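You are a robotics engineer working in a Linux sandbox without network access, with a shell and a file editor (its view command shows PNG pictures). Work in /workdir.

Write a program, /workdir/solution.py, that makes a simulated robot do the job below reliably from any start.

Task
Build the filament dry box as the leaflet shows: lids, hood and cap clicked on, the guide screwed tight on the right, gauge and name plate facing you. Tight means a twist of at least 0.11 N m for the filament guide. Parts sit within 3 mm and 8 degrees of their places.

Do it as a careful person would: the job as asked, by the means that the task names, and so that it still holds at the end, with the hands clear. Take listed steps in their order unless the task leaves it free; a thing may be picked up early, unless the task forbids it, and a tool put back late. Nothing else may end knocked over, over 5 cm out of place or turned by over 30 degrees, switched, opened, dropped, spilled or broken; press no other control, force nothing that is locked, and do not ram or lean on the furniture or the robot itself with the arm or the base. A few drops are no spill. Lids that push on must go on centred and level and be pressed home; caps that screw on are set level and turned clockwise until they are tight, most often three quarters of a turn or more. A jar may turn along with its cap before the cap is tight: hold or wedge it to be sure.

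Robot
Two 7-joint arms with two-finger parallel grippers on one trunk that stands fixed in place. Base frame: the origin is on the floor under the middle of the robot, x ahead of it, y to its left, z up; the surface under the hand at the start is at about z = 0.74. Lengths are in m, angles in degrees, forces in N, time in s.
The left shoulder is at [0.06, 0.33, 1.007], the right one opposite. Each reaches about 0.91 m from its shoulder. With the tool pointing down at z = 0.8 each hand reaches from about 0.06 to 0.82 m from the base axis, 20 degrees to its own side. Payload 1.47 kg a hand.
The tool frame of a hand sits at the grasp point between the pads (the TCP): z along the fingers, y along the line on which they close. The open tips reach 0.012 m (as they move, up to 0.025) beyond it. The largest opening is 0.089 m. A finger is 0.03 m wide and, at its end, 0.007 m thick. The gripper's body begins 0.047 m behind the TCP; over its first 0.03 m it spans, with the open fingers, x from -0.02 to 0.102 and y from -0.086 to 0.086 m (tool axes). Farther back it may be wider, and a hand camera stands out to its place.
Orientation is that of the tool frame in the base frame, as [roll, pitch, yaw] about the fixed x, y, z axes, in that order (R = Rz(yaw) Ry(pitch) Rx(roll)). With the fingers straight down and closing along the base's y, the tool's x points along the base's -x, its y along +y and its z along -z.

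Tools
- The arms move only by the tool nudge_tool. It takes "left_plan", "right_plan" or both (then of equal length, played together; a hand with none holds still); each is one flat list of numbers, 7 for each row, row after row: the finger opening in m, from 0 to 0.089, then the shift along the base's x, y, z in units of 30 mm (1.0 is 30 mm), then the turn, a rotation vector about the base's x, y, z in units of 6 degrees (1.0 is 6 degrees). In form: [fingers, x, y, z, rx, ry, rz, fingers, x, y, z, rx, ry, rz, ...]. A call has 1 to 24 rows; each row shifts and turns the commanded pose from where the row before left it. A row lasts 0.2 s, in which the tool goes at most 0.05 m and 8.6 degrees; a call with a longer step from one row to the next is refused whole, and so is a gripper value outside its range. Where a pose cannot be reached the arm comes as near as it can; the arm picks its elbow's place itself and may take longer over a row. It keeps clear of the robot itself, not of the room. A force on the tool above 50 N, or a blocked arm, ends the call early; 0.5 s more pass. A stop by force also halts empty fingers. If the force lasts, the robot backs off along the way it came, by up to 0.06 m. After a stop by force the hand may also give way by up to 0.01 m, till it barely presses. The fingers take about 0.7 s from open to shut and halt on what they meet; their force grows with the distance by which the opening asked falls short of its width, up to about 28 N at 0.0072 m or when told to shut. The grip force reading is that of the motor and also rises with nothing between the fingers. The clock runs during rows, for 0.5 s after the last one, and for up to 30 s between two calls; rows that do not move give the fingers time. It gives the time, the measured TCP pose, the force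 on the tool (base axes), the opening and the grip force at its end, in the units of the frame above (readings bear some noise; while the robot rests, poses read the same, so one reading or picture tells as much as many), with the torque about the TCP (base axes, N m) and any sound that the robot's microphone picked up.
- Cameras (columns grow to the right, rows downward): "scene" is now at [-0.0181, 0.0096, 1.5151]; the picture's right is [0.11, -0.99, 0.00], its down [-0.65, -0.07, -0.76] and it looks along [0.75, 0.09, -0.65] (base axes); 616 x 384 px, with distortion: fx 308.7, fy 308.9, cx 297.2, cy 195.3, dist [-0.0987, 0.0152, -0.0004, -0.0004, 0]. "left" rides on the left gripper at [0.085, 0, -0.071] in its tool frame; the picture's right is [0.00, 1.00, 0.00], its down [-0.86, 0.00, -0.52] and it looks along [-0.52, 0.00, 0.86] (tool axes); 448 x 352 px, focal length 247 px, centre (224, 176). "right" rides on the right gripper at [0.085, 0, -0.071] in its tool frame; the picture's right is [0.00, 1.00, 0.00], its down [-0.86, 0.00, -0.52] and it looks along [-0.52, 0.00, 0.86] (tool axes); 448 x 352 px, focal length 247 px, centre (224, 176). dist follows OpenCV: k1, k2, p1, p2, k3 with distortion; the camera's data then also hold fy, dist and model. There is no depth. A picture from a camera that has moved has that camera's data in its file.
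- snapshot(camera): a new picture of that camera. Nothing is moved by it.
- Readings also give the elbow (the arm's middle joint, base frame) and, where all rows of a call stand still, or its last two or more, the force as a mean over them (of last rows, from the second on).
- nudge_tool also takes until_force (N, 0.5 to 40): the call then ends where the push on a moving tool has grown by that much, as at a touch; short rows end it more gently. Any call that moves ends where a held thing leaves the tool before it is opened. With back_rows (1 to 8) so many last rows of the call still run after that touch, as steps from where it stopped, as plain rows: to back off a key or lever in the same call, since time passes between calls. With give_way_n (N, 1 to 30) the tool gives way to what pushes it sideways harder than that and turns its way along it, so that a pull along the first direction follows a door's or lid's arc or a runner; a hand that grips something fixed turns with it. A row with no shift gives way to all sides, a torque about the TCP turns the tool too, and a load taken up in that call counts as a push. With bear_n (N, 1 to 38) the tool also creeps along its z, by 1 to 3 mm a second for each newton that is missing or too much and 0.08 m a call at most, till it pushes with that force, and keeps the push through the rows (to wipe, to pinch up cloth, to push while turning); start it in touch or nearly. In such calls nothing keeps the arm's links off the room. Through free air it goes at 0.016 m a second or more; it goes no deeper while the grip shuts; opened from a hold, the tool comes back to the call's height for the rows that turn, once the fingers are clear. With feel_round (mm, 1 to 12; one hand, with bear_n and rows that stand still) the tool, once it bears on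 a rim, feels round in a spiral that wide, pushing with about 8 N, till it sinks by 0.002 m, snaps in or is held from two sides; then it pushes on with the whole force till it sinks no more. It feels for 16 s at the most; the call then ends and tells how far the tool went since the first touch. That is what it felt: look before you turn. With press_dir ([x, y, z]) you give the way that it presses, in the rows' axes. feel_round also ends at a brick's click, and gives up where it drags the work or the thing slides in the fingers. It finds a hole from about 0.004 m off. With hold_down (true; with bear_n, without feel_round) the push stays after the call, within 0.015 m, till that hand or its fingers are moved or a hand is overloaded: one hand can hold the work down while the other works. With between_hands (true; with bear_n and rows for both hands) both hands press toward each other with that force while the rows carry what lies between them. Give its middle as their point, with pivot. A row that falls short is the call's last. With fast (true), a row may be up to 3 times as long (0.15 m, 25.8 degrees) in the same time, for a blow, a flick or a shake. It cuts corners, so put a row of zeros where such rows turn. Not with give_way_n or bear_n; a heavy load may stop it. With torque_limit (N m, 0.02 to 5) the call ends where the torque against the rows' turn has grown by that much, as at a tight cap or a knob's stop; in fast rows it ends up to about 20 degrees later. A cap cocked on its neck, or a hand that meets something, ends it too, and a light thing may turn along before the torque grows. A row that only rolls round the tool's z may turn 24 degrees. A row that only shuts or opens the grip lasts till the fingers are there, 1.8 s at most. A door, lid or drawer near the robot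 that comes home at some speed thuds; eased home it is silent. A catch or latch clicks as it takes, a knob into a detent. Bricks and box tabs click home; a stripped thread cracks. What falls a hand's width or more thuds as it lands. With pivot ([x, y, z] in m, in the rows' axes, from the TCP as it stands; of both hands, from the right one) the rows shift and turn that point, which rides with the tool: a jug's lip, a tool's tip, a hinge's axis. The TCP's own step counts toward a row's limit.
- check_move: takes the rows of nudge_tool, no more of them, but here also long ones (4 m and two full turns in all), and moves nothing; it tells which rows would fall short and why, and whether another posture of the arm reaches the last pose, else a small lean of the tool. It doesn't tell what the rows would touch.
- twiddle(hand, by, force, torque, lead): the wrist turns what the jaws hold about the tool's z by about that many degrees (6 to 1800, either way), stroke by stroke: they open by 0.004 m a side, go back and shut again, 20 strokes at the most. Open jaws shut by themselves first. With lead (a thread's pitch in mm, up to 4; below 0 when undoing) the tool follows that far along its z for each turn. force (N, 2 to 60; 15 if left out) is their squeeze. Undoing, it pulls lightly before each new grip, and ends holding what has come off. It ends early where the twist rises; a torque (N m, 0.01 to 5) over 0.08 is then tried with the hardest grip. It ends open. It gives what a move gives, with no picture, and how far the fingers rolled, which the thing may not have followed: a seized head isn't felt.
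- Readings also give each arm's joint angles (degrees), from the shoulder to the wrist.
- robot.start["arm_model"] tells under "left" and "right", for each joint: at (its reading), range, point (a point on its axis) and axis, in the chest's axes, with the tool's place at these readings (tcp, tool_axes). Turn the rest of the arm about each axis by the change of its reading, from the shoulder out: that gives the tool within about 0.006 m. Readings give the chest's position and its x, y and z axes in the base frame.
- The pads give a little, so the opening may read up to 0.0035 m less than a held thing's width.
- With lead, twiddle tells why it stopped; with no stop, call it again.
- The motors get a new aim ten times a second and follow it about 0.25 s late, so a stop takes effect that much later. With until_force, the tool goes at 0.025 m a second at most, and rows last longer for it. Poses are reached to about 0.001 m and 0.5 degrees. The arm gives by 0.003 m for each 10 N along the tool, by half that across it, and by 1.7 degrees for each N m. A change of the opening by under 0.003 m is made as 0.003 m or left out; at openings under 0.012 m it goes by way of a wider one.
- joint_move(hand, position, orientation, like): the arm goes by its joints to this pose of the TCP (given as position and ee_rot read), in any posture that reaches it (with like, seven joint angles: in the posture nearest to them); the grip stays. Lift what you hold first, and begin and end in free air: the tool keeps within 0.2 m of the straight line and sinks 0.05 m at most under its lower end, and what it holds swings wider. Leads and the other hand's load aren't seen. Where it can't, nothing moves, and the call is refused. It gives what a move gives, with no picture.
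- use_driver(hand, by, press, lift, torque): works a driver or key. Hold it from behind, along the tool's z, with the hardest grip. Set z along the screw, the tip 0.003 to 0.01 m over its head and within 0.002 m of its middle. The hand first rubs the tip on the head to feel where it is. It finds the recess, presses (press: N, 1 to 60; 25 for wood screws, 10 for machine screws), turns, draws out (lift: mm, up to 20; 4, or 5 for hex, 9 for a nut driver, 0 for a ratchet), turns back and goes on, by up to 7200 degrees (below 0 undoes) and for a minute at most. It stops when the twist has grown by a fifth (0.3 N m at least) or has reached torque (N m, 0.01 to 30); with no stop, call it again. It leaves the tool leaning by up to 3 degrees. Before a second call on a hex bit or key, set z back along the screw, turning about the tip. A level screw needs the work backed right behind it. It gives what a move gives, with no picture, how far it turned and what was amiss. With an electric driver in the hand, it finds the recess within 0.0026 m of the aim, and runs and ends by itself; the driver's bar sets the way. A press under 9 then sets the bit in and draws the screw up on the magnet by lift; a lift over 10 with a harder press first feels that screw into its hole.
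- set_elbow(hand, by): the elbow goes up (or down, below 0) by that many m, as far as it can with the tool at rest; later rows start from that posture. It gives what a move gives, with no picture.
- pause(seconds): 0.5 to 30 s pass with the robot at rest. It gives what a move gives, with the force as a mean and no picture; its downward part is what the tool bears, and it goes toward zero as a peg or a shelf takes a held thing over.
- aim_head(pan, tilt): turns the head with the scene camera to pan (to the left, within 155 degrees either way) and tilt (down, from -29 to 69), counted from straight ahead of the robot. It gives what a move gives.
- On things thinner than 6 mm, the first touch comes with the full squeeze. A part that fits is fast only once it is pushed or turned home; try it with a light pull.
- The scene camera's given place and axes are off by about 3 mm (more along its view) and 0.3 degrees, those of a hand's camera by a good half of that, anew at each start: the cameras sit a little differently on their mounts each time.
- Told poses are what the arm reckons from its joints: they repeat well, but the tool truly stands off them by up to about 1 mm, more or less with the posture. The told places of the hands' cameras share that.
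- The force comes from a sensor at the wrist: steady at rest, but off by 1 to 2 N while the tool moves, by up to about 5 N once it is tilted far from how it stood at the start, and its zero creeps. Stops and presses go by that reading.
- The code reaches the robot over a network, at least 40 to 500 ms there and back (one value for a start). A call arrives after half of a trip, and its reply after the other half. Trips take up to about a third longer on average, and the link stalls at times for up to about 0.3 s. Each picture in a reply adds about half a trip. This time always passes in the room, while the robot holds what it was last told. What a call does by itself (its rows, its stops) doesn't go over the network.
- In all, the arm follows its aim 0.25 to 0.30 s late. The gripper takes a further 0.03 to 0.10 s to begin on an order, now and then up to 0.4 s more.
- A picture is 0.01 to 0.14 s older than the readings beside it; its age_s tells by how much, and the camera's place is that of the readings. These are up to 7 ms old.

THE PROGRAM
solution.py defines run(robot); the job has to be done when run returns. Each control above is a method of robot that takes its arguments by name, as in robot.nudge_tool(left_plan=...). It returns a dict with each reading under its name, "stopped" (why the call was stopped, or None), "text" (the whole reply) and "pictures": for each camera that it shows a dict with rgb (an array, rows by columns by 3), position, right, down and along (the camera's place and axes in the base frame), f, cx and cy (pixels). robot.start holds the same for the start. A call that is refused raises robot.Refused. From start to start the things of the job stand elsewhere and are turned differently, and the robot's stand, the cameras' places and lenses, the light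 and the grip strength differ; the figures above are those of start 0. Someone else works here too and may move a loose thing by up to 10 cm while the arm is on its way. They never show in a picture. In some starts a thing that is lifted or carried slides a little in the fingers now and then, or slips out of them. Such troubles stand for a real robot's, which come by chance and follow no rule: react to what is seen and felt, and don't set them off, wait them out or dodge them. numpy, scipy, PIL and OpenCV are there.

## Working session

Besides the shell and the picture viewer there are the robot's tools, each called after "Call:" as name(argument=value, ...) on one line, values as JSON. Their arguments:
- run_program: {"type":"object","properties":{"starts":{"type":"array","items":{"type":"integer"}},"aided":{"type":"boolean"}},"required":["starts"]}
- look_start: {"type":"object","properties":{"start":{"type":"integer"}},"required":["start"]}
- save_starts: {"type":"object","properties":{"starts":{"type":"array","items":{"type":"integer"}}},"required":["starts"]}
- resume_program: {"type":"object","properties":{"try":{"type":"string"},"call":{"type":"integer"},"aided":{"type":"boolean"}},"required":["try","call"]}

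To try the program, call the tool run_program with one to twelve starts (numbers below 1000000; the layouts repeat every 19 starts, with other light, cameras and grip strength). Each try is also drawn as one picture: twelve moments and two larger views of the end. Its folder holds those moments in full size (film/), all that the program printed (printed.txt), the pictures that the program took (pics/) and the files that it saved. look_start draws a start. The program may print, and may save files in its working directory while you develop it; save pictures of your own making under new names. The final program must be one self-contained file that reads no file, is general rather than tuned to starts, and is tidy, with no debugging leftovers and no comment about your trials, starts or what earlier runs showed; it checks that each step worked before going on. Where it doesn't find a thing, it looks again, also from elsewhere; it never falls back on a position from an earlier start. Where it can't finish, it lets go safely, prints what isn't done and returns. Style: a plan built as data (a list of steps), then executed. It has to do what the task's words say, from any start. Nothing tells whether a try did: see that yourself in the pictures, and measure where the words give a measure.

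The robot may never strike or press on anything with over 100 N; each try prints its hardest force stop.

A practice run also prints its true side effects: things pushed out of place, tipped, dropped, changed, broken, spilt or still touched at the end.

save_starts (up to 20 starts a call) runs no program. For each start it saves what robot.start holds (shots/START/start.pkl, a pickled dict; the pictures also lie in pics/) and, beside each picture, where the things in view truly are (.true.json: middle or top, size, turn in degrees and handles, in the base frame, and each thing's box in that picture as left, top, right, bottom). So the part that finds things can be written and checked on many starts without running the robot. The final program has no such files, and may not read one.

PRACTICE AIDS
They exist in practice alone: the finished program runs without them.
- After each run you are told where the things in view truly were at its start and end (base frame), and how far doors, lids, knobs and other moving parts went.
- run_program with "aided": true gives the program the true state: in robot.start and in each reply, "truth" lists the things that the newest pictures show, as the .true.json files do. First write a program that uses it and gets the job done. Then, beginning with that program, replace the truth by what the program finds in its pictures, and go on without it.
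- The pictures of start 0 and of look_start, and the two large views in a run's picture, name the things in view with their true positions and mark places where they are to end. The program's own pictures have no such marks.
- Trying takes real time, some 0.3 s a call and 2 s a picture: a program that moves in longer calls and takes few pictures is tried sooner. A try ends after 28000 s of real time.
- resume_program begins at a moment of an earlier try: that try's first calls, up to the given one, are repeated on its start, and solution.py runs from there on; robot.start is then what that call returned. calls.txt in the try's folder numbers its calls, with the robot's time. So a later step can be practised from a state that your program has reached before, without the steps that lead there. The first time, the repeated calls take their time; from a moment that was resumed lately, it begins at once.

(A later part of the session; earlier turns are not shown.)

```bash
cd /workdir && python3 -c "
import json,glob
for s in range(19):
    seen={}
    for c in ['scene','left','right']:
        for t in json.load(open(f'shots/{s}/pics/000_{c}.true.json'))['things']:
            seen[(t['name'],tuple(t['centre']))]=t
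    print('--',s)
    for k,t in sorted(seen.items()):
        print('  ',t['name'],t['centre'],t['size'],t['yaw'],t['tilt'],t['foot_top_z'], {a:b for a,b in t.items() if a not in ('name','centre','size','yaw','tilt','foot_top_z','box')} or '')
"
python3 -c "
import cv2,numpy as np
ims=[cv2.imread(f'/workdir/shots/{s}/pics/000_scene.png') for s in range(19)]
ims.append(ims[0]*0)
for k in range(0,20,6):
    g=ims[k:k+6]
    while len(g)<6:g.append(ims[-1])
    cv2.imwrite(f'/tmp/sheet{k//6}.png',np.vstack([np.hstack(g[i:i+2]) for i in (0,2,4)]))
"
```

```text
-- 0
   clear hood [0.72, -0.271, 0.789] [0.202, 0.098, 0.172] 43.0 90 [0.74, 0.838] 
   dry box foot [0.65, 0.0, 0.756] [0.216, 0.132, 0.032] -90.0 0 [0.74, 0.772] 
   dust cap [0.521, -0.264, 0.748] [0.018, 0.018, 0.016] -90.0 0 [0.74, 0.756] 
   filament guide [0.47, -0.269, 0.755] [0.026, 0.026, 0.03] -162.0 0 [0.74, 0.77] 
   gel pot lid [0.484, 0.386, 0.745] [0.031, 0.031, 0.011] -168.0 0 [0.74, 0.751] 
   gel pot lid [0.514, 0.253, 0.745] [0.031, 0.031, 0.011] -49.0 0 [0.74, 0.751] 
   gel pot lid [0.514, 0.312, 0.745] [0.031, 0.031, 0.011] -88.0 0 [0.74, 0.751] 
   humidity gauge [0.479, -0.017, 0.756] [0.034, 0.014, 0.032] 158.0 0 [0.74, 0.772] 
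   name plate [0.471, -0.158, 0.752] [0.05, 0.008, 0.024] 4.0 0 [0.74, 0.764] 
   roller holder [0.476, 0.097, 0.751] [0.12, 0.076, 0.023] -95.0 0 [0.74, 0.763] 
   sample spool [0.73, 0.197, 0.806] [0.12, 0.12, 0.044] -74.0 90 [0.746, 0.866] 
   silica gel pot [0.621, 0.263, 0.76] [0.03, 0.03, 0.04] 141.0 0 [0.74, 0.78] 
   silica gel pot [0.621, 0.355, 0.76] [0.03, 0.03, 0.04] 167.0 0 [0.74, 0.78] 
   silica gel pot [0.776, -0.012, 0.76] [0.03, 0.03, 0.04] 50.0 0 [0.74, 0.78] 
   spool roller [0.473, 0.061, 0.763] [0.028, 0.028, 0.068] -95.0 90 [0.746, 0.779] 
   spool roller [0.478, 0.131, 0.763] [0.028, 0.028, 0.068] -95.0 90 [0.746, 0.779] 
-- 1
   clear hood [0.857, -0.373, 0.826] [0.202, 0.098, 0.172] -97.0 0 [0.74, 0.912] 
   dust cap [0.647, -0.289, 0.748] [0.018, 0.018, 0.016] -105.0 0 [0.74, 0.756] 
   filament guide [0.666, -0.244, 0.755] [0.026, 0.026, 0.03] 90.0 0 [0.74, 0.77] 
   gel pot lid [0.596, 0.031, 0.745] [0.031, 0.031, 0.011] 177.0 0 [0.74, 0.751] 
   gel pot lid [0.62, 0.144, 0.745] [0.031, 0.031, 0.011] 84.0 0 [0.74, 0.751] 
   gel pot lid [0.69, 0.097, 0.745] [0.031, 0.031, 0.011] -176.0 0 [0.74, 0.751] 
   humidity gauge [0.634, -0.16, 0.756] [0.034, 0.014, 0.032] 59.0 0 [0.74, 0.772] 
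   name plate [0.746, -0.262, 0.752] [0.05, 0.008, 0.024] 160.0 0 [0.74, 0.764] 
   roller holder [0.671, -0.037, 0.751] [0.12, 0.076, 0.023] -87.0 0 [0.74, 0.763] 
   sample spool [0.768, 0.134, 0.806] [0.12, 0.12, 0.044] -110.0 90 [0.746, 0.866] 
   silica gel pot [0.609, 0.086, 0.76] [0.03, 0.03, 0.04] -112.0 0 [0.74, 0.78] 
   silica gel pot [0.617, 0.255, 0.76] [0.03, 0.03, 0.04] -105.0 0 [0.74, 0.78] 
   silica gel pot [0.773, 0.286, 0.76] [0.03, 0.03, 0.04] -153.0 0 [0.74, 0.78] 
   spool holder [0.768, 0.134, 0.753] [0.104, 0.06, 0.027] -110.0 0 [0.74, 0.767] 
   spool roller [0.669, -0.003, 0.763] [0.028, 0.028, 0.068] -87.0 90 [0.746, 0.779] 
   spool roller [0.673, -0.073, 0.763] [0.028, 0.028, 0.068] -87.0 90 [0.746, 0.779] 
-- 2
   clear hood [0.677, -0.268, 0.789] [0.202, 0.098, 0.172] -64.0 90 [0.74, 0.838] 
   dry box foot [0.7, 0.05, 0.756] [0.216, 0.132, 0.032] -90.0 0 [0.74, 0.772] 
   dust cap [0.516, -0.33, 0.748] [0.018, 0.018, 0.016] 35.0 0 [0.74, 0.756] 
   filament guide [0.514, -0.26, 0.755] [0.026, 0.026, 0.03] 11.0 0 [0.74, 0.77] 
   gel pot lid [0.539, 0.265, 0.745] [0.031, 0.031, 0.011] 110.0 0 [0.74, 0.751] 
   gel pot lid [0.617, 0.289, 0.745] [0.031, 0.031, 0.011] -41.0 0 [0.74, 0.751] 
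   gel pot lid [0.685, 0.23, 0.745] [0.031, 0.031, 0.011] 136.0 0 [0.74, 0.751] 
   humidity gauge [0.59, -0.031, 0.756] [0.034, 0.014, 0.032] 99.0 0 [0.74, 0.772] 
   name plate [0.477, -0.073, 0.752] [0.05, 0.008, 0.024] 125.0 0 [0.74, 0.764] 
   roller holder [0.555, 0.085, 0.751] [0.12, 0.076, 0.023] -111.0 0 [0.74, 0.763] 
   sample spool [0.843, 0.17, 0.806] [0.12, 0.12, 0.044] -55.0 90 [0.746, 0.866] 
   silica gel pot [0.623, 0.506, 0.76] [0.03, 0.03, 0.04] 158.0 0 [0.74, 0.78] 
   silica gel pot [0.659, -0.101, 0.76] [0.03, 0.03, 0.04] 151.0 0 [0.74, 0.78] 
   silica gel pot [0.714, 0.365, 0.76] [0.03, 0.03, 0.04] -105.0 0 [0.74, 0.78] 
   spool roller [0.542, 0.052, 0.763] [0.028, 0.028, 0.068] -111.0 90 [0.746, 0.779] 
   spool roller [0.568, 0.117, 0.763] [0.028, 0.028, 0.068] -111.0 90 [0.746, 0.779] 
-- 3
   clear hood [0.762, -0.288, 0.789] [0.202, 0.098, 0.172] -21.0 90 [0.74, 0.838] 
   dust cap [0.559, -0.221, 0.748] [0.018, 0.018, 0.016] 19.0 0 [0.74, 0.756] 
   filament guide [0.603, -0.152, 0.755] [0.026, 0.026, 0.03] -41.0 0 [0.74, 0.77] 
   gel pot lid [0.6, 0.196, 0.745] [0.031, 0.031, 0.011] 40.0 0 [0.74, 0.751] 
   gel pot lid [0.601, 0.353, 0.745] [0.031, 0.031, 0.011] -141.0 0 [0.74, 0.751] 
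   gel pot lid [0.655, 0.287, 0.745] [0.031, 0.031, 0.011] 107.0 0 [0.74, 0.751] 
   humidity gauge [0.726, -0.101, 0.756] [0.034, 0.014, 0.032] -1.0 0 [0.74, 0.772] 
   name plate [0.549, -0.077, 0.752] [0.05, 0.008, 0.024] -45.0 0 [0.74, 0.764] 
   roller holder [0.615, 0.049, 0.751] [0.12, 0.076, 0.023] -96.0 0 [0.74, 0.763] 
   sample spool [0.741, 0.252, 0.806] [0.12, 0.12, 0.044] -111.0 90 [0.746, 0.866] 
   silica gel pot [0.571, 0.263, 0.76] [0.03, 0.03, 0.04] 90.0 0 [0.74, 0.78] 
   silica gel pot [0.693, 0.389, 0.76] [0.03, 0.03, 0.04] 37.0 0 [0.74, 0.78] 
   silica gel pot [0.914, 0.306, 0.76] [0.03, 0.03, 0.04] -177.0 0 [0.74, 0.78] 
   spool roller [0.612, 0.013, 0.763] [0.028, 0.028, 0.068] -96.0 90 [0.746, 0.779] 
   spool roller [0.619, 0.083, 0.763] [0.028, 0.028, 0.068] -96.0 90 [0.746, 0.779] 
-- 4
   clear hood [0.781, -0.295, 0.789] [0.202, 0.098, 0.172] -110.0 90 [0.74, 0.838] 
   dust cap [0.6, -0.206, 0.748] [0.018, 0.018, 0.016] -142.0 0 [0.74, 0.756] 
   filament guide [0.587, -0.34, 0.755] [0.026, 0.026, 0.03] 93.0 0 [0.74, 0.77] 
   gel pot lid [0.671, 0.279, 0.745] [0.031, 0.031, 0.011] 127.0 0 [0.74, 0.751] 
   gel pot lid [0.739, 0.288, 0.745] [0.031, 0.031, 0.011] 52.0 0 [0.74, 0.751] 
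   gel pot lid [0.76, 0.199, 0.745] [0.031, 0.031, 0.011] -100.0 0 [0.74, 0.751] 
   humidity gauge [0.556, -0.156, 0.756] [0.034, 0.014, 0.032] 151.0 0 [0.74, 0.772] 
   name plate [0.623, -0.271, 0.752] [0.05, 0.008, 0.024] -41.0 0 [0.74, 0.764] 
   roller holder [0.581, 0.029, 0.751] [0.12, 0.076, 0.023] -85.0 0 [0.74, 0.763] 
   sample spool [0.851, 0.268, 0.806] [0.12, 0.12, 0.044] -109.0 90 [0.746, 0.866] 
   silica gel pot [0.538, 0.418, 0.76] [0.03, 0.03, 0.04] -99.0 0 [0.74, 0.78] 
   silica gel pot [0.619, 0.221, 0.76] [0.03, 0.03, 0.04] 151.0 0 [0.74, 0.78] 
   silica gel pot [0.67, 0.41, 0.76] [0.03, 0.03, 0.04] -34.0 0 [0.74, 0.78] 
   spool roller [0.578, 0.064, 0.763] [0.028, 0.028, 0.068] -85.0 90 [0.746, 0.779] 
   spool roller [0.584, -0.006, 0.763] [0.028, 0.028, 0.068] -85.0 90 [0.746, 0.779] 
-- 5
   clear hood [0.638, -0.167, 0.789] [0.202, 0.098, 0.172] -175.0 90 [0.74, 0.838] 
   dry box foot [0.65, 0.1, 0.756] [0.216, 0.132, 0.032] -90.0 0 [0.74, 0.772] 
   dust cap [0.707, -0.303, 0.748] [0.018, 0.018, 0.016] -19.0 0 [0.74, 0.756] 
   filament guide [0.47, -0.227, 0.755] [0.026, 0.026, 0.03] -47.0 0 [0.74, 0.77] 
   gel pot lid [0.493, 0.312, 0.745] [0.031, 0.031, 0.011] 70.0 0 [0.74, 0.751] 
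   gel pot lid [0.496, 0.491, 0.745] [0.031, 0.031, 0.011] -166.0 0 [0.74, 0.751] 
   gel pot lid [0.58, 0.287, 0.745] [0.031, 0.031, 0.011] -78.0 0 [0.74, 0.751] 
   humidity gauge [0.519, -0.044, 0.756] [0.034, 0.014, 0.032] -174.0 0 [0.74, 0.772] 
   name plate [0.581, -0.044, 0.752] [0.05, 0.008, 0.024] 29.0 0 [0.74, 0.764] 
   roller holder [0.51, 0.135, 0.751] [0.12, 0.076, 0.023] -108.0 0 [0.74, 0.763] 
   sample spool [0.798, 0.209, 0.806] [0.12, 0.12, 0.044] -123.0 90 [0.746, 0.866] 
   silica gel pot [0.429, 0.324, 0.76] [0.03, 0.03, 0.04] -158.0 0 [0.74, 0.78] 
   silica gel pot [0.444, -0.058, 0.76] [0.03, 0.03, 0.04] 143.0 0 [0.74, 0.78] 
   silica gel pot [0.528, 0.411, 0.76] [0.03, 0.03, 0.04] -72.0 0 [0.74, 0.78] 
   spool roller [0.499, 0.101, 0.763] [0.028, 0.028, 0.068] -108.0 90 [0.746, 0.779] 
   spool roller [0.521, 0.168, 0.763] [0.028, 0.028, 0.068] -108.0 90 [0.746, 0.779] 
-- 6
   clear hood [0.729, -0.308, 0.789] [0.202, 0.098, 0.172] 159.0 90 [0.74, 0.838] 
   dust cap [0.535, -0.274, 0.748] [0.018, 0.018, 0.016] 13.0 0 [0.74, 0.756] 
   filament guide [0.537, -0.191, 0.755] [0.026, 0.026, 0.03] 107.0 0 [0.74, 0.77] 
   gel pot lid [0.486, 0.296, 0.745] [0.031, 0.031, 0.011] -152.0 0 [0.74, 0.751] 
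   gel pot lid [0.517, 0.091, 0.745] [0.031, 0.031, 0.011] 104.0 0 [0.74, 0.751] 
   gel pot lid [0.579, 0.198, 0.745] [0.031, 0.031, 0.011] -173.0 0 [0.74, 0.751] 
   humidity gauge [0.464, -0.172, 0.756] [0.034, 0.014, 0.032] -168.0 0 [0.74, 0.772] 
   name plate [0.51, -0.135, 0.752] [0.05, 0.008, 0.024] 171.0 0 [0.74, 0.764] 
   roller holder [0.485, -0.028, 0.751] [0.12, 0.076, 0.023] -96.0 0 [0.74, 0.763] 
   sample spool [0.662, 0.2, 0.806] [0.12, 0.12, 0.044] -87.0 90 [0.746, 0.866] 
   silica gel pot [0.552, 0.265, 0.76] [0.03, 0.03, 0.04] -161.0 0 [0.74, 0.78] 
   silica gel pot [0.574, 0.11, 0.76] [0.03, 0.03, 0.04] -20.0 0 [0.74, 0.78] 
   silica gel pot [0.831, 0.059, 0.76] [0.03, 0.03, 0.04] 22.0 0 [0.74, 0.78] 
   spool holder [0.662, 0.2, 0.753] [0.104, 0.06, 0.027] -87.0 0 [0.74, 0.767] 
   spool roller [0.481, -0.063, 0.763] [0.028, 0.028, 0.068] -96.0 90 [0.746, 0.779] 
   spool roller [0.489, 0.006, 0.763] [0.028, 0.028, 0.068] -96.0 90 [0.746, 0.779] 
-- 7
   clear hood [0.706, -0.145, 0.789] [0.202, 0.098, 0.172] -94.0 90 [0.74, 0.838] 
   dry box foot [0.65, 0.1, 0.756] [0.216, 0.132, 0.032] -90.0 0 [0.74, 0.772] 
   dust cap [0.518, -0.127, 0.748] [0.018, 0.018, 0.016] -39.0 0 [0.74, 0.756] 
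   filament guide [0.571, -0.046, 0.755] [0.026, 0.026, 0.03] 104.0 0 [0.74, 0.77] 
   gel pot lid [0.593, 0.493, 0.745] [0.031, 0.031, 0.011] -4.0 0 [0.74, 0.751] 
   gel pot lid [0.601, 0.377, 0.745] [0.031, 0.031, 0.011] -140.0 0 [0.74, 0.751] 
   gel pot lid [0.613, 0.31, 0.745] [0.031, 0.031, 0.011] -98.0 0 [0.74, 0.751] 
   humidity gauge [0.554, 0.06, 0.756] [0.034, 0.014, 0.032] -104.0 0 [0.74, 0.772] 
   name plate [0.572, -0.11, 0.752] [0.05, 0.008, 0.024] 125.0 0 [0.74, 0.764] 
   roller holder [0.483, 0.109, 0.751] [0.12, 0.076, 0.023] -91.0 0 [0.74, 0.763] 
   sample spool [0.695, 0.346, 0.806] [0.12, 0.12, 0.044] -109.0 90 [0.746, 0.866] 
   silica gel pot [0.441, 0.284, 0.76] [0.03, 0.03, 0.04] -94.0 0 [0.74, 0.78] 
   silica gel pot [0.509, 0.223, 0.76] [0.03, 0.03, 0.04] 172.0 0 [0.74, 0.78] 
   silica gel pot [0.776, 0.271, 0.76] [0.03, 0.03, 0.04] -129.0 0 [0.74, 0.78] 
   spool roller [0.482, 0.073, 0.763] [0.028, 0.028, 0.068] -91.0 90 [0.746, 0.779] 
   spool roller [0.483, 0.143, 0.763] [0.028, 0.028, 0.068] -91.0 90 [0.746, 0.779] 
-- 8
   clear hood [0.71, -0.179, 0.789] [0.202, 0.098, 0.172] 180.0 90 [0.74, 0.838] 
   dry box foot [0.65, 0.1, 0.756] [0.216, 0.132, 0.032] -90.0 0 [0.74, 0.772] 
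   dust cap [0.519, -0.206, 0.748] [0.018, 0.018, 0.016] -107.0 0 [0.74, 0.756] 
   filament guide [0.493, -0.119, 0.755] [0.026, 0.026, 0.03] -67.0 0 [0.74, 0.77] 
   gel pot lid [0.5, 0.278, 0.745] [0.031, 0.031, 0.011] -33.0 0 [0.74, 0.751] 
   gel pot lid [0.556, 0.363, 0.745] [0.031, 0.031, 0.011] -169.0 0 [0.74, 0.751] 
   gel pot lid [0.6, 0.485, 0.745] [0.031, 0.031, 0.011] 34.0 0 [0.74, 0.751] 
   humidity gauge [0.443, -0.008, 0.756] [0.034, 0.014, 0.032] 153.0 0 [0.74, 0.772] 
   name plate [0.471, -0.06, 0.752] [0.05, 0.008, 0.024] 138.0 0 [0.74, 0.764] 
   roller holder [0.491, 0.105, 0.751] [0.12, 0.076, 0.023] -83.0 0 [0.74, 0.763] 
   sample spool [0.685, 0.348, 0.806] [0.12, 0.12, 0.044] -89.0 90 [0.746, 0.866] 
   silica gel pot [0.501, 0.409, 0.76] [0.03, 0.03, 0.04] -175.0 0 [0.74, 0.78] 
   silica gel pot [0.609, 0.345, 0.76] [0.03, 0.03, 0.04] 105.0 0 [0.74, 0.78] 
   spool roller [0.487, 0.139, 0.763] [0.028, 0.028, 0.068] -83.0 90 [0.746, 0.779] 
   spool roller [0.495, 0.07, 0.763] [0.028, 0.028, 0.068] -83.0 90 [0.746, 0.779] 
-- 9
   clear hood [0.73, -0.185, 0.789] [0.202, 0.098, 0.172] 92.0 90 [0.74, 0.838] 
   dry box foot [0.65, 0.05, 0.756] [0.216, 0.132, 0.032] -90.0 0 [0.74, 0.772] 
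   dust cap [0.66, -0.346, 0.748] [0.018, 0.018, 0.016] -36.0 0 [0.74, 0.756] 
   filament guide [0.559, -0.277, 0.755] [0.026, 0.026, 0.03] -101.0 0 [0.74, 0.77] 
   gel pot lid [0.471, 0.175, 0.745] [0.031, 0.031, 0.011] -141.0 0 [0.74, 0.751] 
   gel pot lid [0.547, 0.308, 0.745] [0.031, 0.031, 0.011] 88.0 0 [0.74, 0.751] 
   gel pot lid [0.598, 0.469, 0.745] [0.031, 0.031, 0.011] -71.0 0 [0.74, 0.751] 
   humidity gauge [0.497, -0.126, 0.756] [0.034, 0.014, 0.032] 38.0 0 [0.74, 0.772] 
   name plate [0.558, -0.196, 0.752] [0.05, 0.008, 0.024] -10.0 0 [0.74, 0.764] 
   roller holder [0.488, -0.029, 0.751] [0.12, 0.076, 0.023] -87.0 0 [0.74, 0.763] 
   sample spool [0.657, 0.248, 0.806] [0.12, 0.12, 0.044] -89.0 90 [0.746, 0.866] 
   silica gel pot [0.537, 0.157, 0.76] [0.03, 0.03, 0.04] -5.0 0 [0.74, 0.78] 
   silica gel pot [0.6, -0.127, 0.76] [0.03, 0.03, 0.04] 174.0 0 [0.74, 0.78] 
   spool holder [0.657, 0.248, 0.753] [0.104, 0.06, 0.027] -89.0 0 [0.74, 0.767] 
   spool roller [0.486, 0.006, 0.763] [0.028, 0.028, 0.068] -87.0 90 [0.746, 0.779] 
   spool roller [0.49, -0.064, 0.763] [0.028, 0.028, 0.068] -87.0 90 [0.746, 0.779] 
-- 10
   clear hood [0.771, -0.325, 0.789] [0.202, 0.098, 0.172] 140.0 90 [0.74, 0.838] 
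   dry box foot [0.7, 0.0, 0.756] [0.216, 0.132, 0.032] -90.0 0 [0.74, 0.772] 
   dust cap [0.572, -0.391, 0.748] [0.018, 0.018, 0.016] 100.0 0 [0.74, 0.756] 
   filament guide [0.594, -0.282, 0.755] [0.026, 0.026, 0.03] -1.0 0 [0.74, 0.77] 
   gel pot lid [0.53, 0.141, 0.745] [0.031, 0.031, 0.011] -122.0 0 [0.74, 0.751] 
   gel pot lid [0.56, 0.353, 0.745] [0.031, 0.031, 0.011] -86.0 0 [0.74, 0.751] 
   gel pot lid [0.722, 0.278, 0.745] [0.031, 0.031, 0.011] -122.0 0 [0.74, 0.751] 
   humidity gauge [0.601, -0.175, 0.756] [0.034, 0.014, 0.032] -96.0 0 [0.74, 0.772] 
   name plate [0.523, -0.204, 0.752] [0.05, 0.008, 0.024] -16.0 0 [0.74, 0.764] 
   roller holder [0.561, -0.024, 0.751] [0.12, 0.076, 0.023] -84.0 0 [0.74, 0.763] 
   sample spool [0.839, 0.154, 0.806] [0.12, 0.12, 0.044] -103.0 90 [0.746, 0.866] 
   silica gel pot [0.521, 0.2, 0.76] [0.03, 0.03, 0.04] 170.0 0 [0.74, 0.78] 
   silica gel pot [0.626, 0.396, 0.76] [0.03, 0.03, 0.04] 157.0 0 [0.74, 0.78] 
   silica gel pot [0.755, 0.176, 0.76] [0.03, 0.03, 0.04] -165.0 0 [0.74, 0.78] 
   spool roller [0.557, 0.01, 0.763] [0.028, 0.028, 0.068] -84.0 90 [0.746, 0.779] 
   spool roller [0.565, -0.06, 0.763] [0.028, 0.028, 0.068] -84.0 90 [0.746, 0.779] 
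-- 11
   clear hood [0.765, -0.328, 0.789] [0.202, 0.098, 0.172] 56.0 90 [0.74, 0.838] 
   dry box foot [0.7, 0.0, 0.756] [0.216, 0.132, 0.032] -90.0 0 [0.74, 0.772] 
   dust cap [0.504, -0.428, 0.748] [0.018, 0.018, 0.016] 111.0 0 [0.74, 0.756] 
   filament guide [0.551, -0.284, 0.755] [0.026, 0.026, 0.03] 41.0 0 [0.74, 0.77] 
   gel pot lid [0.505, 0.128, 0.745] [0.031, 0.031, 0.011] -55.0 0 [0.74, 0.751] 
   gel pot lid [0.532, 0.333, 0.745] [0.031, 0.031, 0.011] 48.0 0 [0.74, 0.751] 
   gel pot lid [0.636, 0.158, 0.745] [0.031, 0.031, 0.011] -88.0 0 [0.74, 0.751] 
   humidity gauge [0.57, -0.182, 0.756] [0.034, 0.014, 0.032] 30.0 0 [0.74, 0.772] 
   name plate [0.528, -0.232, 0.752] [0.05, 0.008, 0.024] 162.0 0 [0.74, 0.764] 
   roller holder [0.541, -0.007, 0.751] [0.12, 0.076, 0.023] -100.0 0 [0.74, 0.763] 
   sample spool [0.77, 0.253, 0.806] [0.12, 0.12, 0.044] -98.0 90 [0.746, 0.866] 
   silica gel pot [0.552, 0.193, 0.76] [0.03, 0.03, 0.04] -69.0 0 [0.74, 0.78] 
   silica gel pot [0.586, 0.25, 0.76] [0.03, 0.03, 0.04] 18.0 0 [0.74, 0.78] 
   silica gel pot [0.665, 0.259, 0.76] [0.03, 0.03, 0.04] -65.0 0 [0.74, 0.78] 
   spool roller [0.535, -0.042, 0.763] [0.028, 0.028, 0.068] -100.0 90 [0.746, 0.779] 
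   spool roller [0.547, 0.027, 0.763] [0.028, 0.028, 0.068] -100.0 90 [0.746, 0.779] 
-- 12
   clear hood [0.731, -0.271, 0.789] [0.202, 0.098, 0.172] -2.0 90 [0.74, 0.838] 
   dry box foot [0.7, -0.05, 0.756] [0.216, 0.132, 0.032] -90.0 0 [0.74, 0.772] 
   dust cap [0.606, -0.441, 0.748] [0.018, 0.018, 0.016] 34.0 0 [0.74, 0.756] 
   filament guide [0.585, -0.381, 0.755] [0.026, 0.026, 0.03] -44.0 0 [0.74, 0.77] 
   gel pot lid [0.501, 0.301, 0.745] [0.031, 0.031, 0.011] 160.0 0 [0.74, 0.751] 
   gel pot lid [0.542, 0.223, 0.745] [0.031, 0.031, 0.011] -86.0 0 [0.74, 0.751] 
   gel pot lid [0.548, 0.112, 0.745] [0.031, 0.031, 0.011] 148.0 0 [0.74, 0.751] 
   humidity gauge [0.513, -0.197, 0.756] [0.034, 0.014, 0.032] 137.0 0 [0.74, 0.772] 
   name plate [0.546, -0.149, 0.752] [0.05, 0.008, 0.024] 166.0 0 [0.74, 0.764] 
   roller holder [0.528, -0.047, 0.751] [0.12, 0.076, 0.023] -92.0 0 [0.74, 0.763] 
   sample spool [0.673, 0.138, 0.806] [0.12, 0.12, 0.044] -128.0 90 [0.746, 0.866] 
   silica gel pot [0.599, 0.247, 0.76] [0.03, 0.03, 0.04] 123.0 0 [0.74, 0.78] 
   silica gel pot [0.796, 0.207, 0.76] [0.03, 0.03, 0.04] 97.0 0 [0.74, 0.78] 
   silica gel pot [0.808, 0.049, 0.76] [0.03, 0.03, 0.04] -114.0 0 [0.74, 0.78] 
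   spool roller [0.527, -0.083, 0.763] [0.028, 0.028, 0.068] -92.0 90 [0.746, 0.779] 
   spool roller [0.53, -0.013, 0.763] [0.028, 0.028, 0.068] -92.0 90 [0.746, 0.779] 
-- 13
   clear hood [0.767, -0.233, 0.789] [0.202, 0.098, 0.172] 0.0 90 [0.74, 0.838] 
   dust cap [0.674, -0.372, 0.748] [0.018, 0.018, 0.016] -69.0 0 [0.74, 0.756] 
   filament guide [0.552, -0.187, 0.755] [0.026, 0.026, 0.03] 117.0 0 [0.74, 0.77] 
   gel pot lid [0.513, 0.195, 0.745] [0.031, 0.031, 0.011] 102.0 0 [0.74, 0.751] 
   gel pot lid [0.564, 0.177, 0.745] [0.031, 0.031, 0.011] 1.0 0 [0.74, 0.751] 
   gel pot lid [0.594, 0.397, 0.745] [0.031, 0.031, 0.011] 100.0 0 [0.74, 0.751] 
   humidity gauge [0.626, -0.156, 0.756] [0.034, 0.014, 0.032] -80.0 0 [0.74, 0.772] 
   name plate [0.568, -0.123, 0.752] [0.05, 0.008, 0.024] -171.0 0 [0.74, 0.764] 
   roller holder [0.548, 0.049, 0.751] [0.12, 0.076, 0.023] -104.0 0 [0.74, 0.763] 
   sample spool [0.676, 0.311, 0.806] [0.12, 0.12, 0.044] -97.0 90 [0.746, 0.866] 
   silica gel pot [0.505, 0.374, 0.76] [0.03, 0.03, 0.04] 88.0 0 [0.74, 0.78] 
   silica gel pot [0.626, 0.201, 0.76] [0.03, 0.03, 0.04] 71.0 0 [0.74, 0.78] 
   silica gel pot [0.715, 0.422, 0.76] [0.03, 0.03, 0.04] -69.0 0 [0.74, 0.78] 
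   spool holder [0.676, 0.311, 0.753] [0.104, 0.06, 0.027] -97.0 0 [0.74, 0.767] 
   spool roller [0.539, 0.015, 0.763] [0.028, 0.028, 0.068] -104.0 90 [0.746, 0.779] 
   spool roller [0.557, 0.082, 0.763] [0.028, 0.028, 0.068] -104.0 90 [0.746, 0.779] 
-- 14
   clear hood [0.761, -0.227, 0.789] [0.202, 0.098, 0.172] -27.0 90 [0.74, 0.838] 
   dry box foot [0.7, 0.05, 0.756] [0.216, 0.132, 0.032] -90.0 0 [0.74, 0.772] 
   dust cap [0.521, -0.282, 0.748] [0.018, 0.018, 0.016] -77.0 0 [0.74, 0.756] 
   filament guide [0.568, -0.231, 0.755] [0.026, 0.026, 0.03] 25.0 0 [0.74, 0.77] 
   gel pot lid [0.508, 0.406, 0.745] [0.031, 0.031, 0.011] -175.0 0 [0.74, 0.751] 
   gel pot lid [0.524, 0.229, 0.745] [0.031, 0.031, 0.011] 103.0 0 [0.74, 0.751] 
   gel pot lid [0.6, 0.245, 0.745] [0.031, 0.031, 0.011] -81.0 0 [0.74, 0.751] 
   humidity gauge [0.478, -0.099, 0.756] [0.034, 0.014, 0.032] -81.0 0 [0.74, 0.772] 
   name plate [0.572, -0.041, 0.752] [0.05, 0.008, 0.024] 138.0 0 [0.74, 0.764] 
   roller holder [0.541, 0.062, 0.751] [0.12, 0.076, 0.023] -99.0 0 [0.74, 0.763] 
   sample spool [0.797, 0.243, 0.806] [0.12, 0.12, 0.044] -103.0 90 [0.746, 0.866] 
   silica gel pot [0.559, 0.351, 0.76] [0.03, 0.03, 0.04] -63.0 0 [0.74, 0.78] 
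   silica gel pot [0.706, 0.228, 0.76] [0.03, 0.03, 0.04] 69.0 0 [0.74, 0.78] 
   silica gel pot [0.864, 0.138, 0.76] [0.03, 0.03, 0.04] 148.0 0 [0.74, 0.78] 
   spool roller [0.536, 0.027, 0.763] [0.028, 0.028, 0.068] -99.0 90 [0.746, 0.779] 
   spool roller [0.546, 0.096, 0.763] [0.028, 0.028, 0.068] -99.0 90 [0.746, 0.779] 
-- 15
   clear hood [0.76, -0.362, 0.789] [0.202, 0.098, 0.172] -68.0 90 [0.74, 0.838] 
   dust cap [0.713, -0.572, 0.748] [0.018, 0.018, 0.016] 15.0 0 [0.74, 0.756] 
   filament guide [0.551, -0.342, 0.755] [0.026, 0.026, 0.03] -26.0 0 [0.74, 0.77] 
   gel pot lid [0.551, 0.189, 0.745] [0.031, 0.031, 0.011] -89.0 0 [0.74, 0.751] 
   gel pot lid [0.558, 0.073, 0.745] [0.031, 0.031, 0.011] -20.0 0 [0.74, 0.751] 
   gel pot lid [0.674, 0.102, 0.745] [0.031, 0.031, 0.011] -45.0 0 [0.74, 0.751] 
   humidity gauge [0.593, -0.229, 0.756] [0.034, 0.014, 0.032] -104.0 0 [0.74, 0.772] 
   name plate [0.55, -0.284, 0.752] [0.05, 0.008, 0.024] -117.0 0 [0.74, 0.764] 
   roller holder [0.523, -0.179, 0.751] [0.12, 0.076, 0.023] -93.0 0 [0.74, 0.763] 
   sample spool [0.826, 0.093, 0.806] [0.12, 0.12, 0.044] -61.0 90 [0.746, 0.866] 
   silica gel pot [0.585, 0.131, 0.76] [0.03, 0.03, 0.04] -74.0 0 [0.74, 0.78] 
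   silica gel pot [0.687, 0.281, 0.76] [0.03, 0.03, 0.04] -176.0 0 [0.74, 0.78] 
   silica gel pot [0.814, 0.253, 0.76] [0.03, 0.03, 0.04] -34.0 0 [0.74, 0.78] 
   spool roller [0.521, -0.215, 0.763] [0.028, 0.028, 0.068] -93.0 90 [0.746, 0.779] 
   spool roller [0.525, -0.145, 0.763] [0.028, 0.028, 0.068] -93.0 90 [0.746, 0.779] 
-- 16
   clear hood [0.801, -0.266, 0.789] [0.202, 0.098, 0.172] -1.0 90 [0.74, 0.838] 
   dry box foot [0.75, 0.05, 0.756] [0.216, 0.132, 0.032] -90.0 0 [0.74, 0.772] 
   dust cap [0.577, -0.266, 0.748] [0.018, 0.018, 0.016] 147.0 0 [0.74, 0.756] 
   filament guide [0.626, -0.229, 0.755] [0.026, 0.026, 0.03] -58.0 0 [0.74, 0.77] 
   gel pot lid [0.577, 0.202, 0.745] [0.031, 0.031, 0.011] 46.0 0 [0.74, 0.751] 
   gel pot lid [0.579, 0.437, 0.745] [0.031, 0.031, 0.011] -16.0 0 [0.74, 0.751] 
   gel pot lid [0.637, 0.2, 0.745] [0.031, 0.031, 0.011] 133.0 0 [0.74, 0.751] 
   humidity gauge [0.564, -0.035, 0.756] [0.034, 0.014, 0.032] -55.0 0 [0.74, 0.772] 
   name plate [0.631, -0.105, 0.752] [0.05, 0.008, 0.024] -10.0 0 [0.74, 0.764] 
   roller holder [0.619, 0.084, 0.751] [0.12, 0.076, 0.023] -95.0 0 [0.74, 0.763] 
   sample spool [0.841, 0.287, 0.806] [0.12, 0.12, 0.044] -59.0 90 [0.746, 0.866] 
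   silica gel pot [0.576, 0.374, 0.76] [0.03, 0.03, 0.04] -8.0 0 [0.74, 0.78] 
   silica gel pot [0.638, -0.023, 0.76] [0.03, 0.03, 0.04] -104.0 0 [0.74, 0.78] 
   spool roller [0.617, 0.048, 0.763] [0.028, 0.028, 0.068] -95.0 90 [0.746, 0.779] 
   spool roller [0.622, 0.118, 0.763] [0.028, 0.028, 0.068] -95.0 90 [0.746, 0.779] 
-- 17
   clear hood [0.806, -0.209, 0.826] [0.202, 0.098, 0.172] -115.0 0 [0.74, 0.912] 
   dry box foot [0.7, 0.05, 0.756] [0.216, 0.132, 0.032] -90.0 0 [0.74, 0.772] 
   dust cap [0.599, -0.375, 0.748] [0.018, 0.018, 0.016] 82.0 0 [0.74, 0.756] 
   filament guide [0.557, -0.285, 0.755] [0.026, 0.026, 0.03] 19.0 0 [0.74, 0.77] 
   gel pot lid [0.551, 0.157, 0.745] [0.031, 0.031, 0.011] 77.0 0 [0.74, 0.751] 
   gel pot lid [0.595, 0.215, 0.745] [0.031, 0.031, 0.011] 98.0 0 [0.74, 0.751] 
   gel pot lid [0.635, 0.38, 0.745] [0.031, 0.031, 0.011] -144.0 0 [0.74, 0.751] 
   humidity gauge [0.559, -0.107, 0.756] [0.034, 0.014, 0.032] -34.0 0 [0.74, 0.772] 
   name plate [0.631, -0.149, 0.752] [0.05, 0.008, 0.024] 68.0 0 [0.74, 0.764] 
   roller holder [0.558, 0.022, 0.751] [0.12, 0.076, 0.023] -81.0 0 [0.74, 0.763] 
   sample spool [0.704, 0.25, 0.806] [0.12, 0.12, 0.044] -81.0 90 [0.746, 0.866] 
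   silica gel pot [0.506, 0.35, 0.76] [0.03, 0.03, 0.04] 90.0 0 [0.74, 0.78] 
   silica gel pot [0.535, 0.281, 0.76] [0.03, 0.03, 0.04] 81.0 0 [0.74, 0.78] 
   silica gel pot [0.857, 0.201, 0.76] [0.03, 0.03, 0.04] 131.0 0 [0.74, 0.78] 
   spool roller [0.552, 0.056, 0.763] [0.028, 0.028, 0.068] -81.0 90 [0.746, 0.779] 
   spool roller [0.564, -0.013, 0.763] [0.028, 0.028, 0.068] -81.0 90 [0.746, 0.779] 
-- 18
   clear hood [0.792, -0.271, 0.789] [0.202, 0.098, 0.172] 46.0 90 [0.74, 0.838] 
   dry box foot [0.75, 0.05, 0.756] [0.216, 0.132, 0.032] -90.0 0 [0.74, 0.772] 
   dust cap [0.606, -0.316, 0.748] [0.018, 0.018, 0.016] 119.0 0 [0.74, 0.756] 
   filament guide [0.616, -0.255, 0.755] [0.026, 0.026, 0.03] -93.0 0 [0.74, 0.77] 
   gel pot lid [0.559, 0.243, 0.745] [0.031, 0.031, 0.011] 77.0 0 [0.74, 0.751] 
   gel pot lid [0.602, 0.182, 0.745] [0.031, 0.031, 0.011] 26.0 0 [0.74, 0.751] 
   gel pot lid [0.622, 0.311, 0.745] [0.031, 0.031, 0.011] -44.0 0 [0.74, 0.751] 
   humidity gauge [0.553, -0.094, 0.756] [0.034, 0.014, 0.032] 44.0 0 [0.74, 0.772] 
   name plate [0.566, -0.169, 0.752] [0.05, 0.008, 0.024] -14.0 0 [0.74, 0.764] 
   roller holder [0.603, 0.067, 0.751] [0.12, 0.076, 0.023] -91.0 0 [0.74, 0.763] 
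   sample spool [0.707, 0.256, 0.806] [0.12, 0.12, 0.044] -112.0 90 [0.746, 0.866] 
   silica gel pot [0.655, 0.386, 0.76] [0.03, 0.03, 0.04] 57.0 0 [0.74, 0.78] 
   silica gel pot [0.712, 0.519, 0.76] [0.03, 0.03, 0.04] 14.0 0 [0.74, 0.78] 
   silica gel pot [0.848, 0.4, 0.76] [0.03, 0.03, 0.04] -18.0 0 [0.74, 0.78] 
   spool roller [0.602, 0.031, 0.763] [0.028, 0.028, 0.068] -91.0 90 [0.746, 0.779] 
   spool roller [0.603, 0.101, 0.763] [0.028, 0.028, 0.068] -91.0 90 [0.746, 0.779] 
```

View /tmp/sheet0.png

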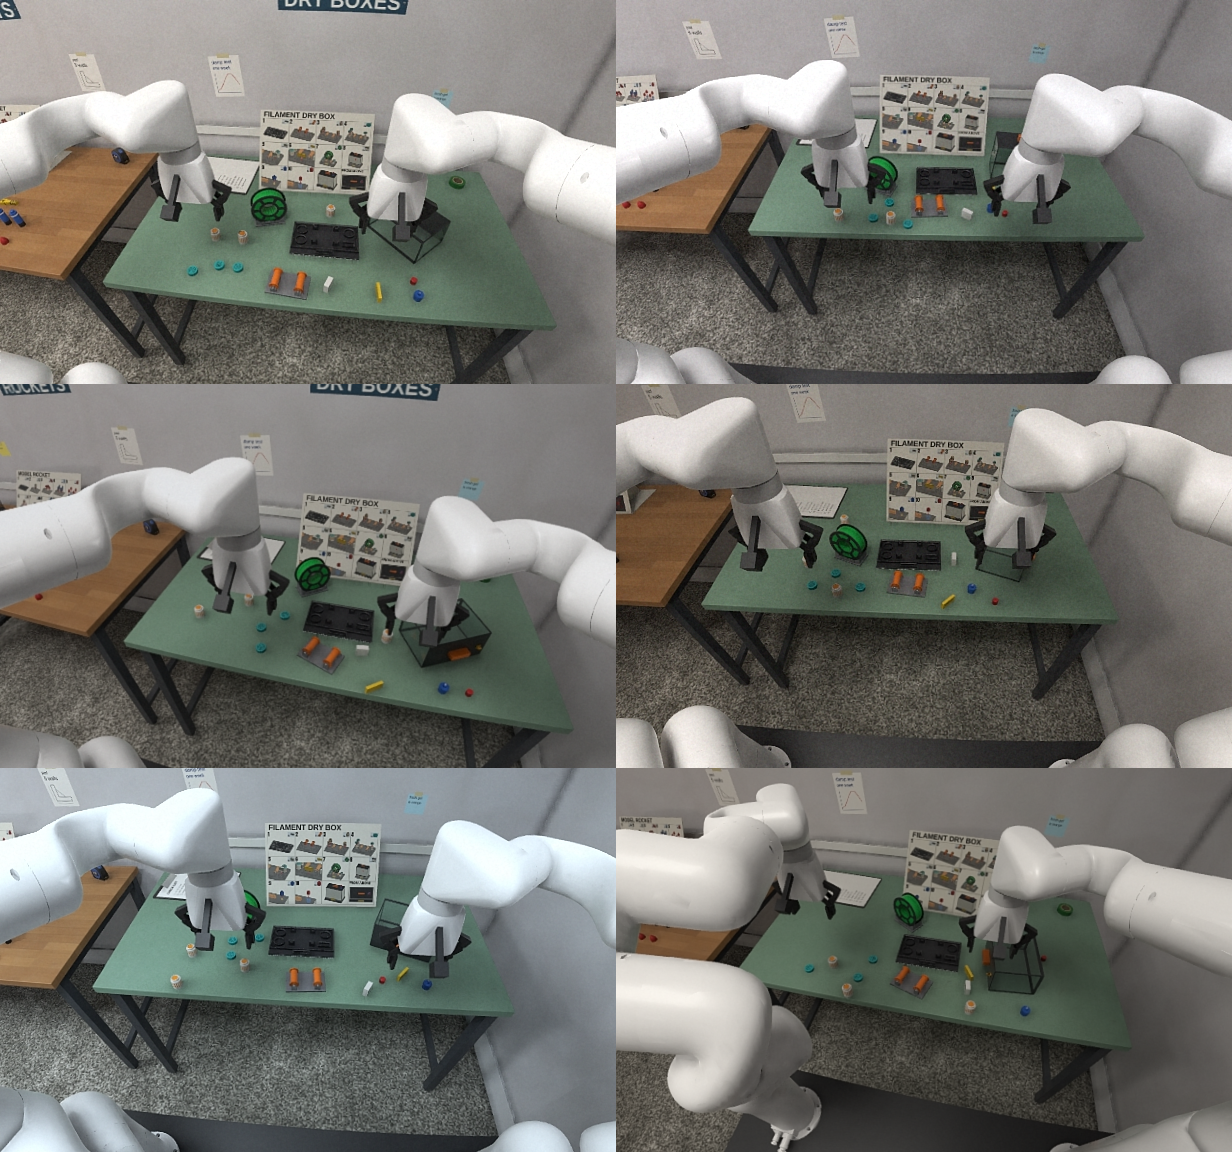

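View /tmp/sheet1.png

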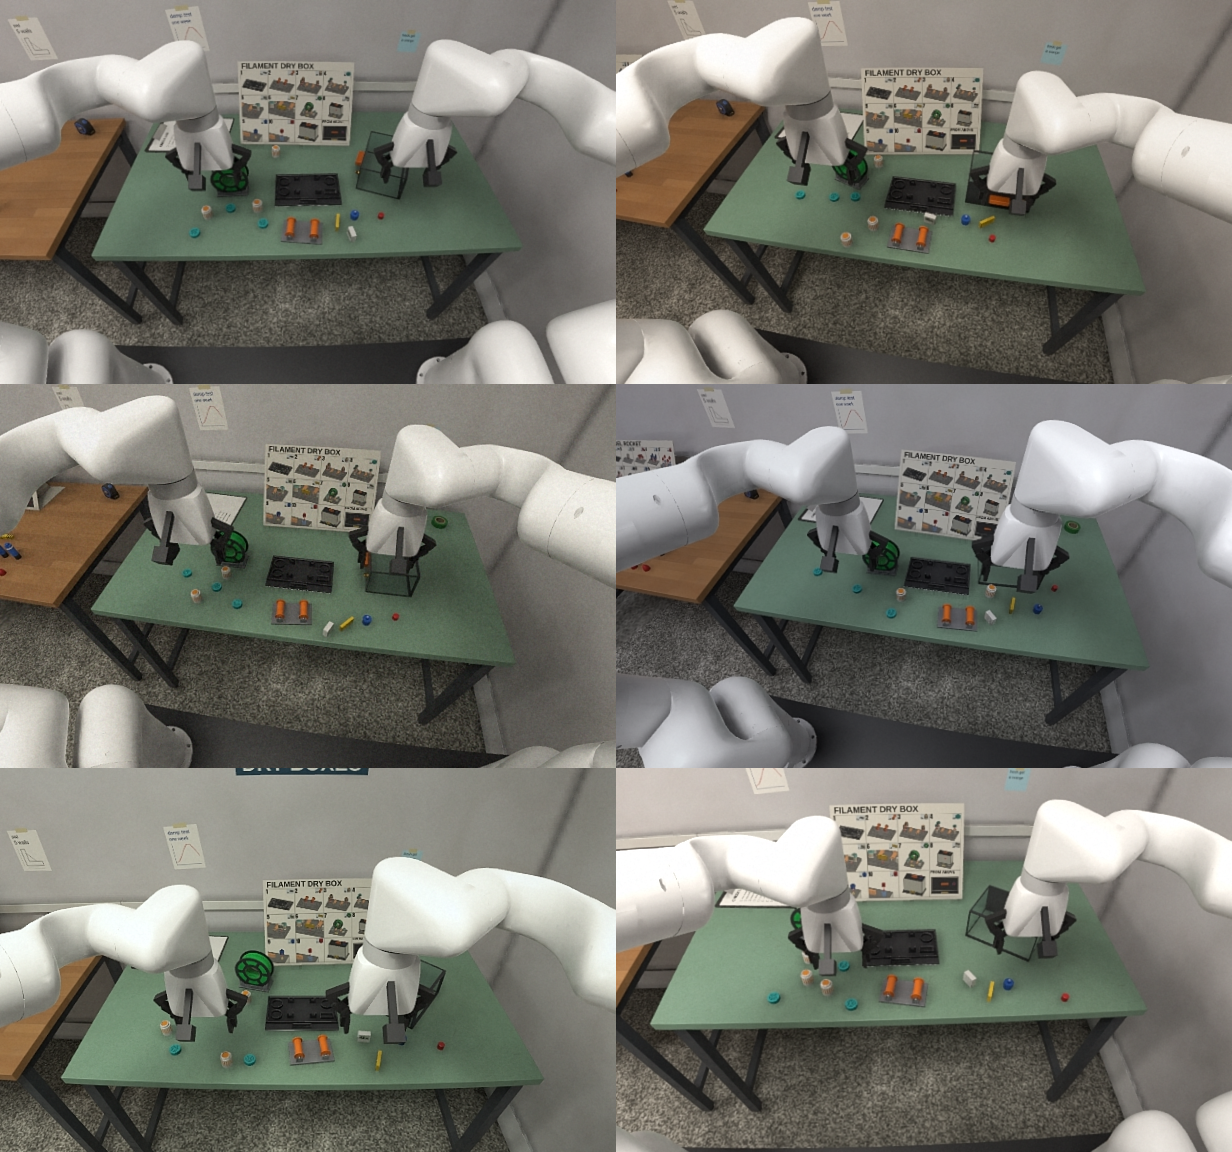

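View /tmp/sheet2.png

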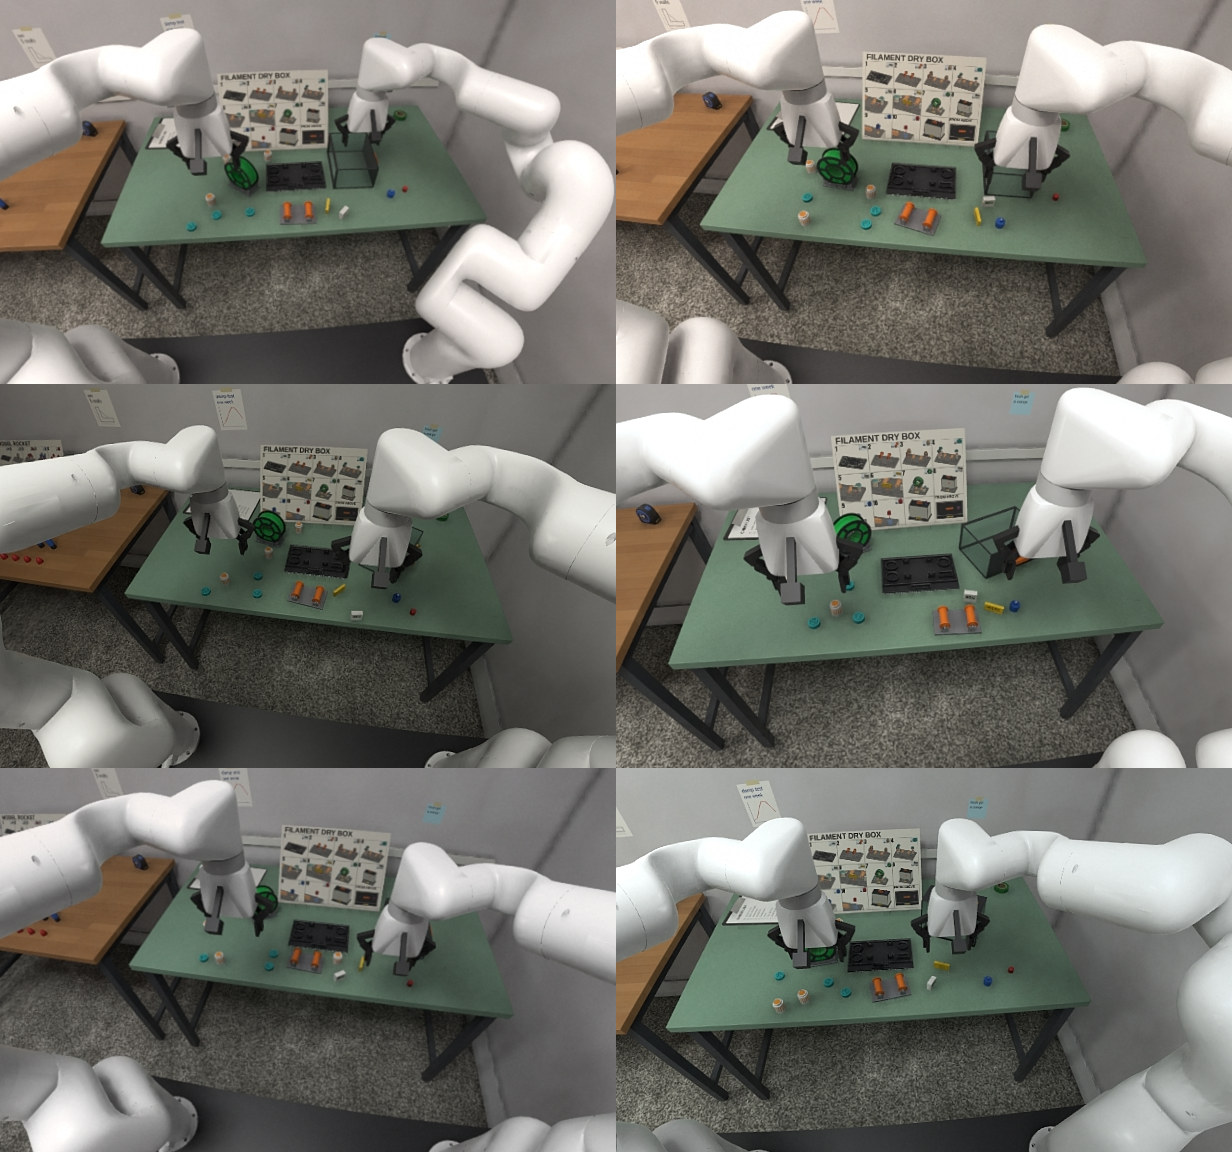

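Call:
look_start(start=17)

```text
time_s: 0.0
left_position: [0.434, 0.1595, 1.0353]
left_ee_rot: [-179.9, -0.1, -179.9]
left_force: [0.0, 0.0, 0.0]
left_torque: [0.0, 0.0, 0.0]
left_finger_gap: 0.0888
left_finger_force: 0.1
left_joint angles: [39.8, -13.5, -13.8, 119.4, -3.2, 73.8, -152.6]
left_elbow: [0.054, 0.3519, 1.3041]
right_position: [0.4787, -0.1253, 1.0032]
right_ee_rot: [-180.0, 0.0, 180.0]
right_force: [0.0, 0.0, 0.0]
right_torque: [0.0, 0.0, 0.0]
right_finger_gap: 0.0888
right_finger_force: 0.0
right_joint angles: [21.9, -1.9, 4.1, 113.1, 0.1, 68.8, -154.0]
right_elbow: [0.0981, -0.311, 1.302]
chest position: [0.0001, -0.0001, 1.0069]
chest axes: [[1.0, -0.0002, 0.0], [0.0002, 1.0, 0.0], [0.0, 0.0, 1.0]]
head pan, tilt: [-4.7, 47.9]
pictures: runs/002_start17/pics/000_scene.png, runs/002_start17/pics/000_right.png, runs/002_start17/pics/000_left.png
```

```bash
mkdir -p /workdir/dev && cd /workdir && cat > dev/base0.py <<'EOF'
import numpy as np, cv2, pickle
from scipy.spatial.transform import Rotation as Rot
DOWN=np.diag([-1.,1,-1])
def rz(d): return Rot.from_euler('z',d,degrees=True).as_matrix()
def ry(d): return Rot.from_euler('y',d,degrees=True).as_matrix()
def rx(d): return Rot.from_euler('x',d,degrees=True).as_matrix()
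class Bot:
    def __init__(s,robot):
        s.r=robot; s.last=robot.start; s.gap={'left':0.089,'right':0.089}; s.n=0
    def pose(s,h):
        return np.array(s.last[h+'_position']),Rot.from_euler('xyz',s.last[h+'_ee_rot'],degrees=True).as_matrix()
    def go(s,h,p=None,R=None,gap=None,step=0.04,**kw):
        p0,R0=s.pose(h)
        p=p0 if p is None else np.array(p,float); R=R0 if R is None else R
        if gap is not None: s.gap[h]=gap
        rv=Rot.from_matrix(R@R0.T).as_rotvec(degrees=True); d=p-p0
        n=int(max(1,np.ceil(np.linalg.norm(d)/step),np.ceil(np.linalg.norm(rv)/8)))
        row=[s.gap[h]]+list(d/n/0.03)+list(rv/n/6)
        while n>0:
            k=min(n,24); n-=k
            s.last=getattr(s.r,'nudge_tool')(**{h+'_plan':[float(x) for x in row*k]},**kw)
            if s.last['stopped']: print('STOP',s.last['stopped']); break
        p1,R1=s.pose(h)
        print(h,'err',np.round((p1-p)*1000,1),np.round(Rot.from_matrix(R1@R.T).as_rotvec(degrees=True),1),s.last[h+'_joint angles'],list(s.last.get('pictures',{})))
        return s.last
    def snap(s,c,name):
        r=s.r.snapshot(camera=c); p=r['pictures'][c]
        pickle.dump((p,{k:v for k,v in r.items() if k!='pictures'}),open(name+'.pkl','wb'))
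        cv2.imwrite(name+'.png',p['rgb'][:,:,::-1])
        return p
    def look(s,h,target,dist,R):
        cam=np.array([0.085,0,-0.071]); al=np.array([-0.518,0,0.8554])
        return s.go(h,np.array(target)-R@(cam+al*dist),R)
EOF
cat dev/base0.py > solution.py && cat >> solution.py <<'EOF'
def run(robot):
    b=Bot(robot)
    r=b.go('left',[0.44,0.35,1.05])
    print(r['text'])
    R=ry(-40)@DOWN
    b.go('right',[0.6,-0.05,1.0],R)
    b.snap('right','l0')
    for i,(y,z) in enumerate([(0.1,0.96),(0,0.96),(-0.1,0.96),(-0.1,0.88),(0,0.88),(0.1,0.88)]):
        b.go('right',[0.78,y,z+0.0],R)
        b.snap('right',f'l{i+1}')
    b.go('right',[0.65,0,0.95],DOWN)
    b.snap('right','f0')
    b.go('right',[0.65,0,0.83],DOWN)
    b.snap('right','f1')
    b.look('right',[0.65,0,0.76],0.19,ry(31)@DOWN)
    b.snap('right','f2')
    print(robot.check_move(right_plan=[0.08,0,0,1,0,0,0,0.08,20,0,0,0,0,0]))
EOF
```

```text
(no output)
```

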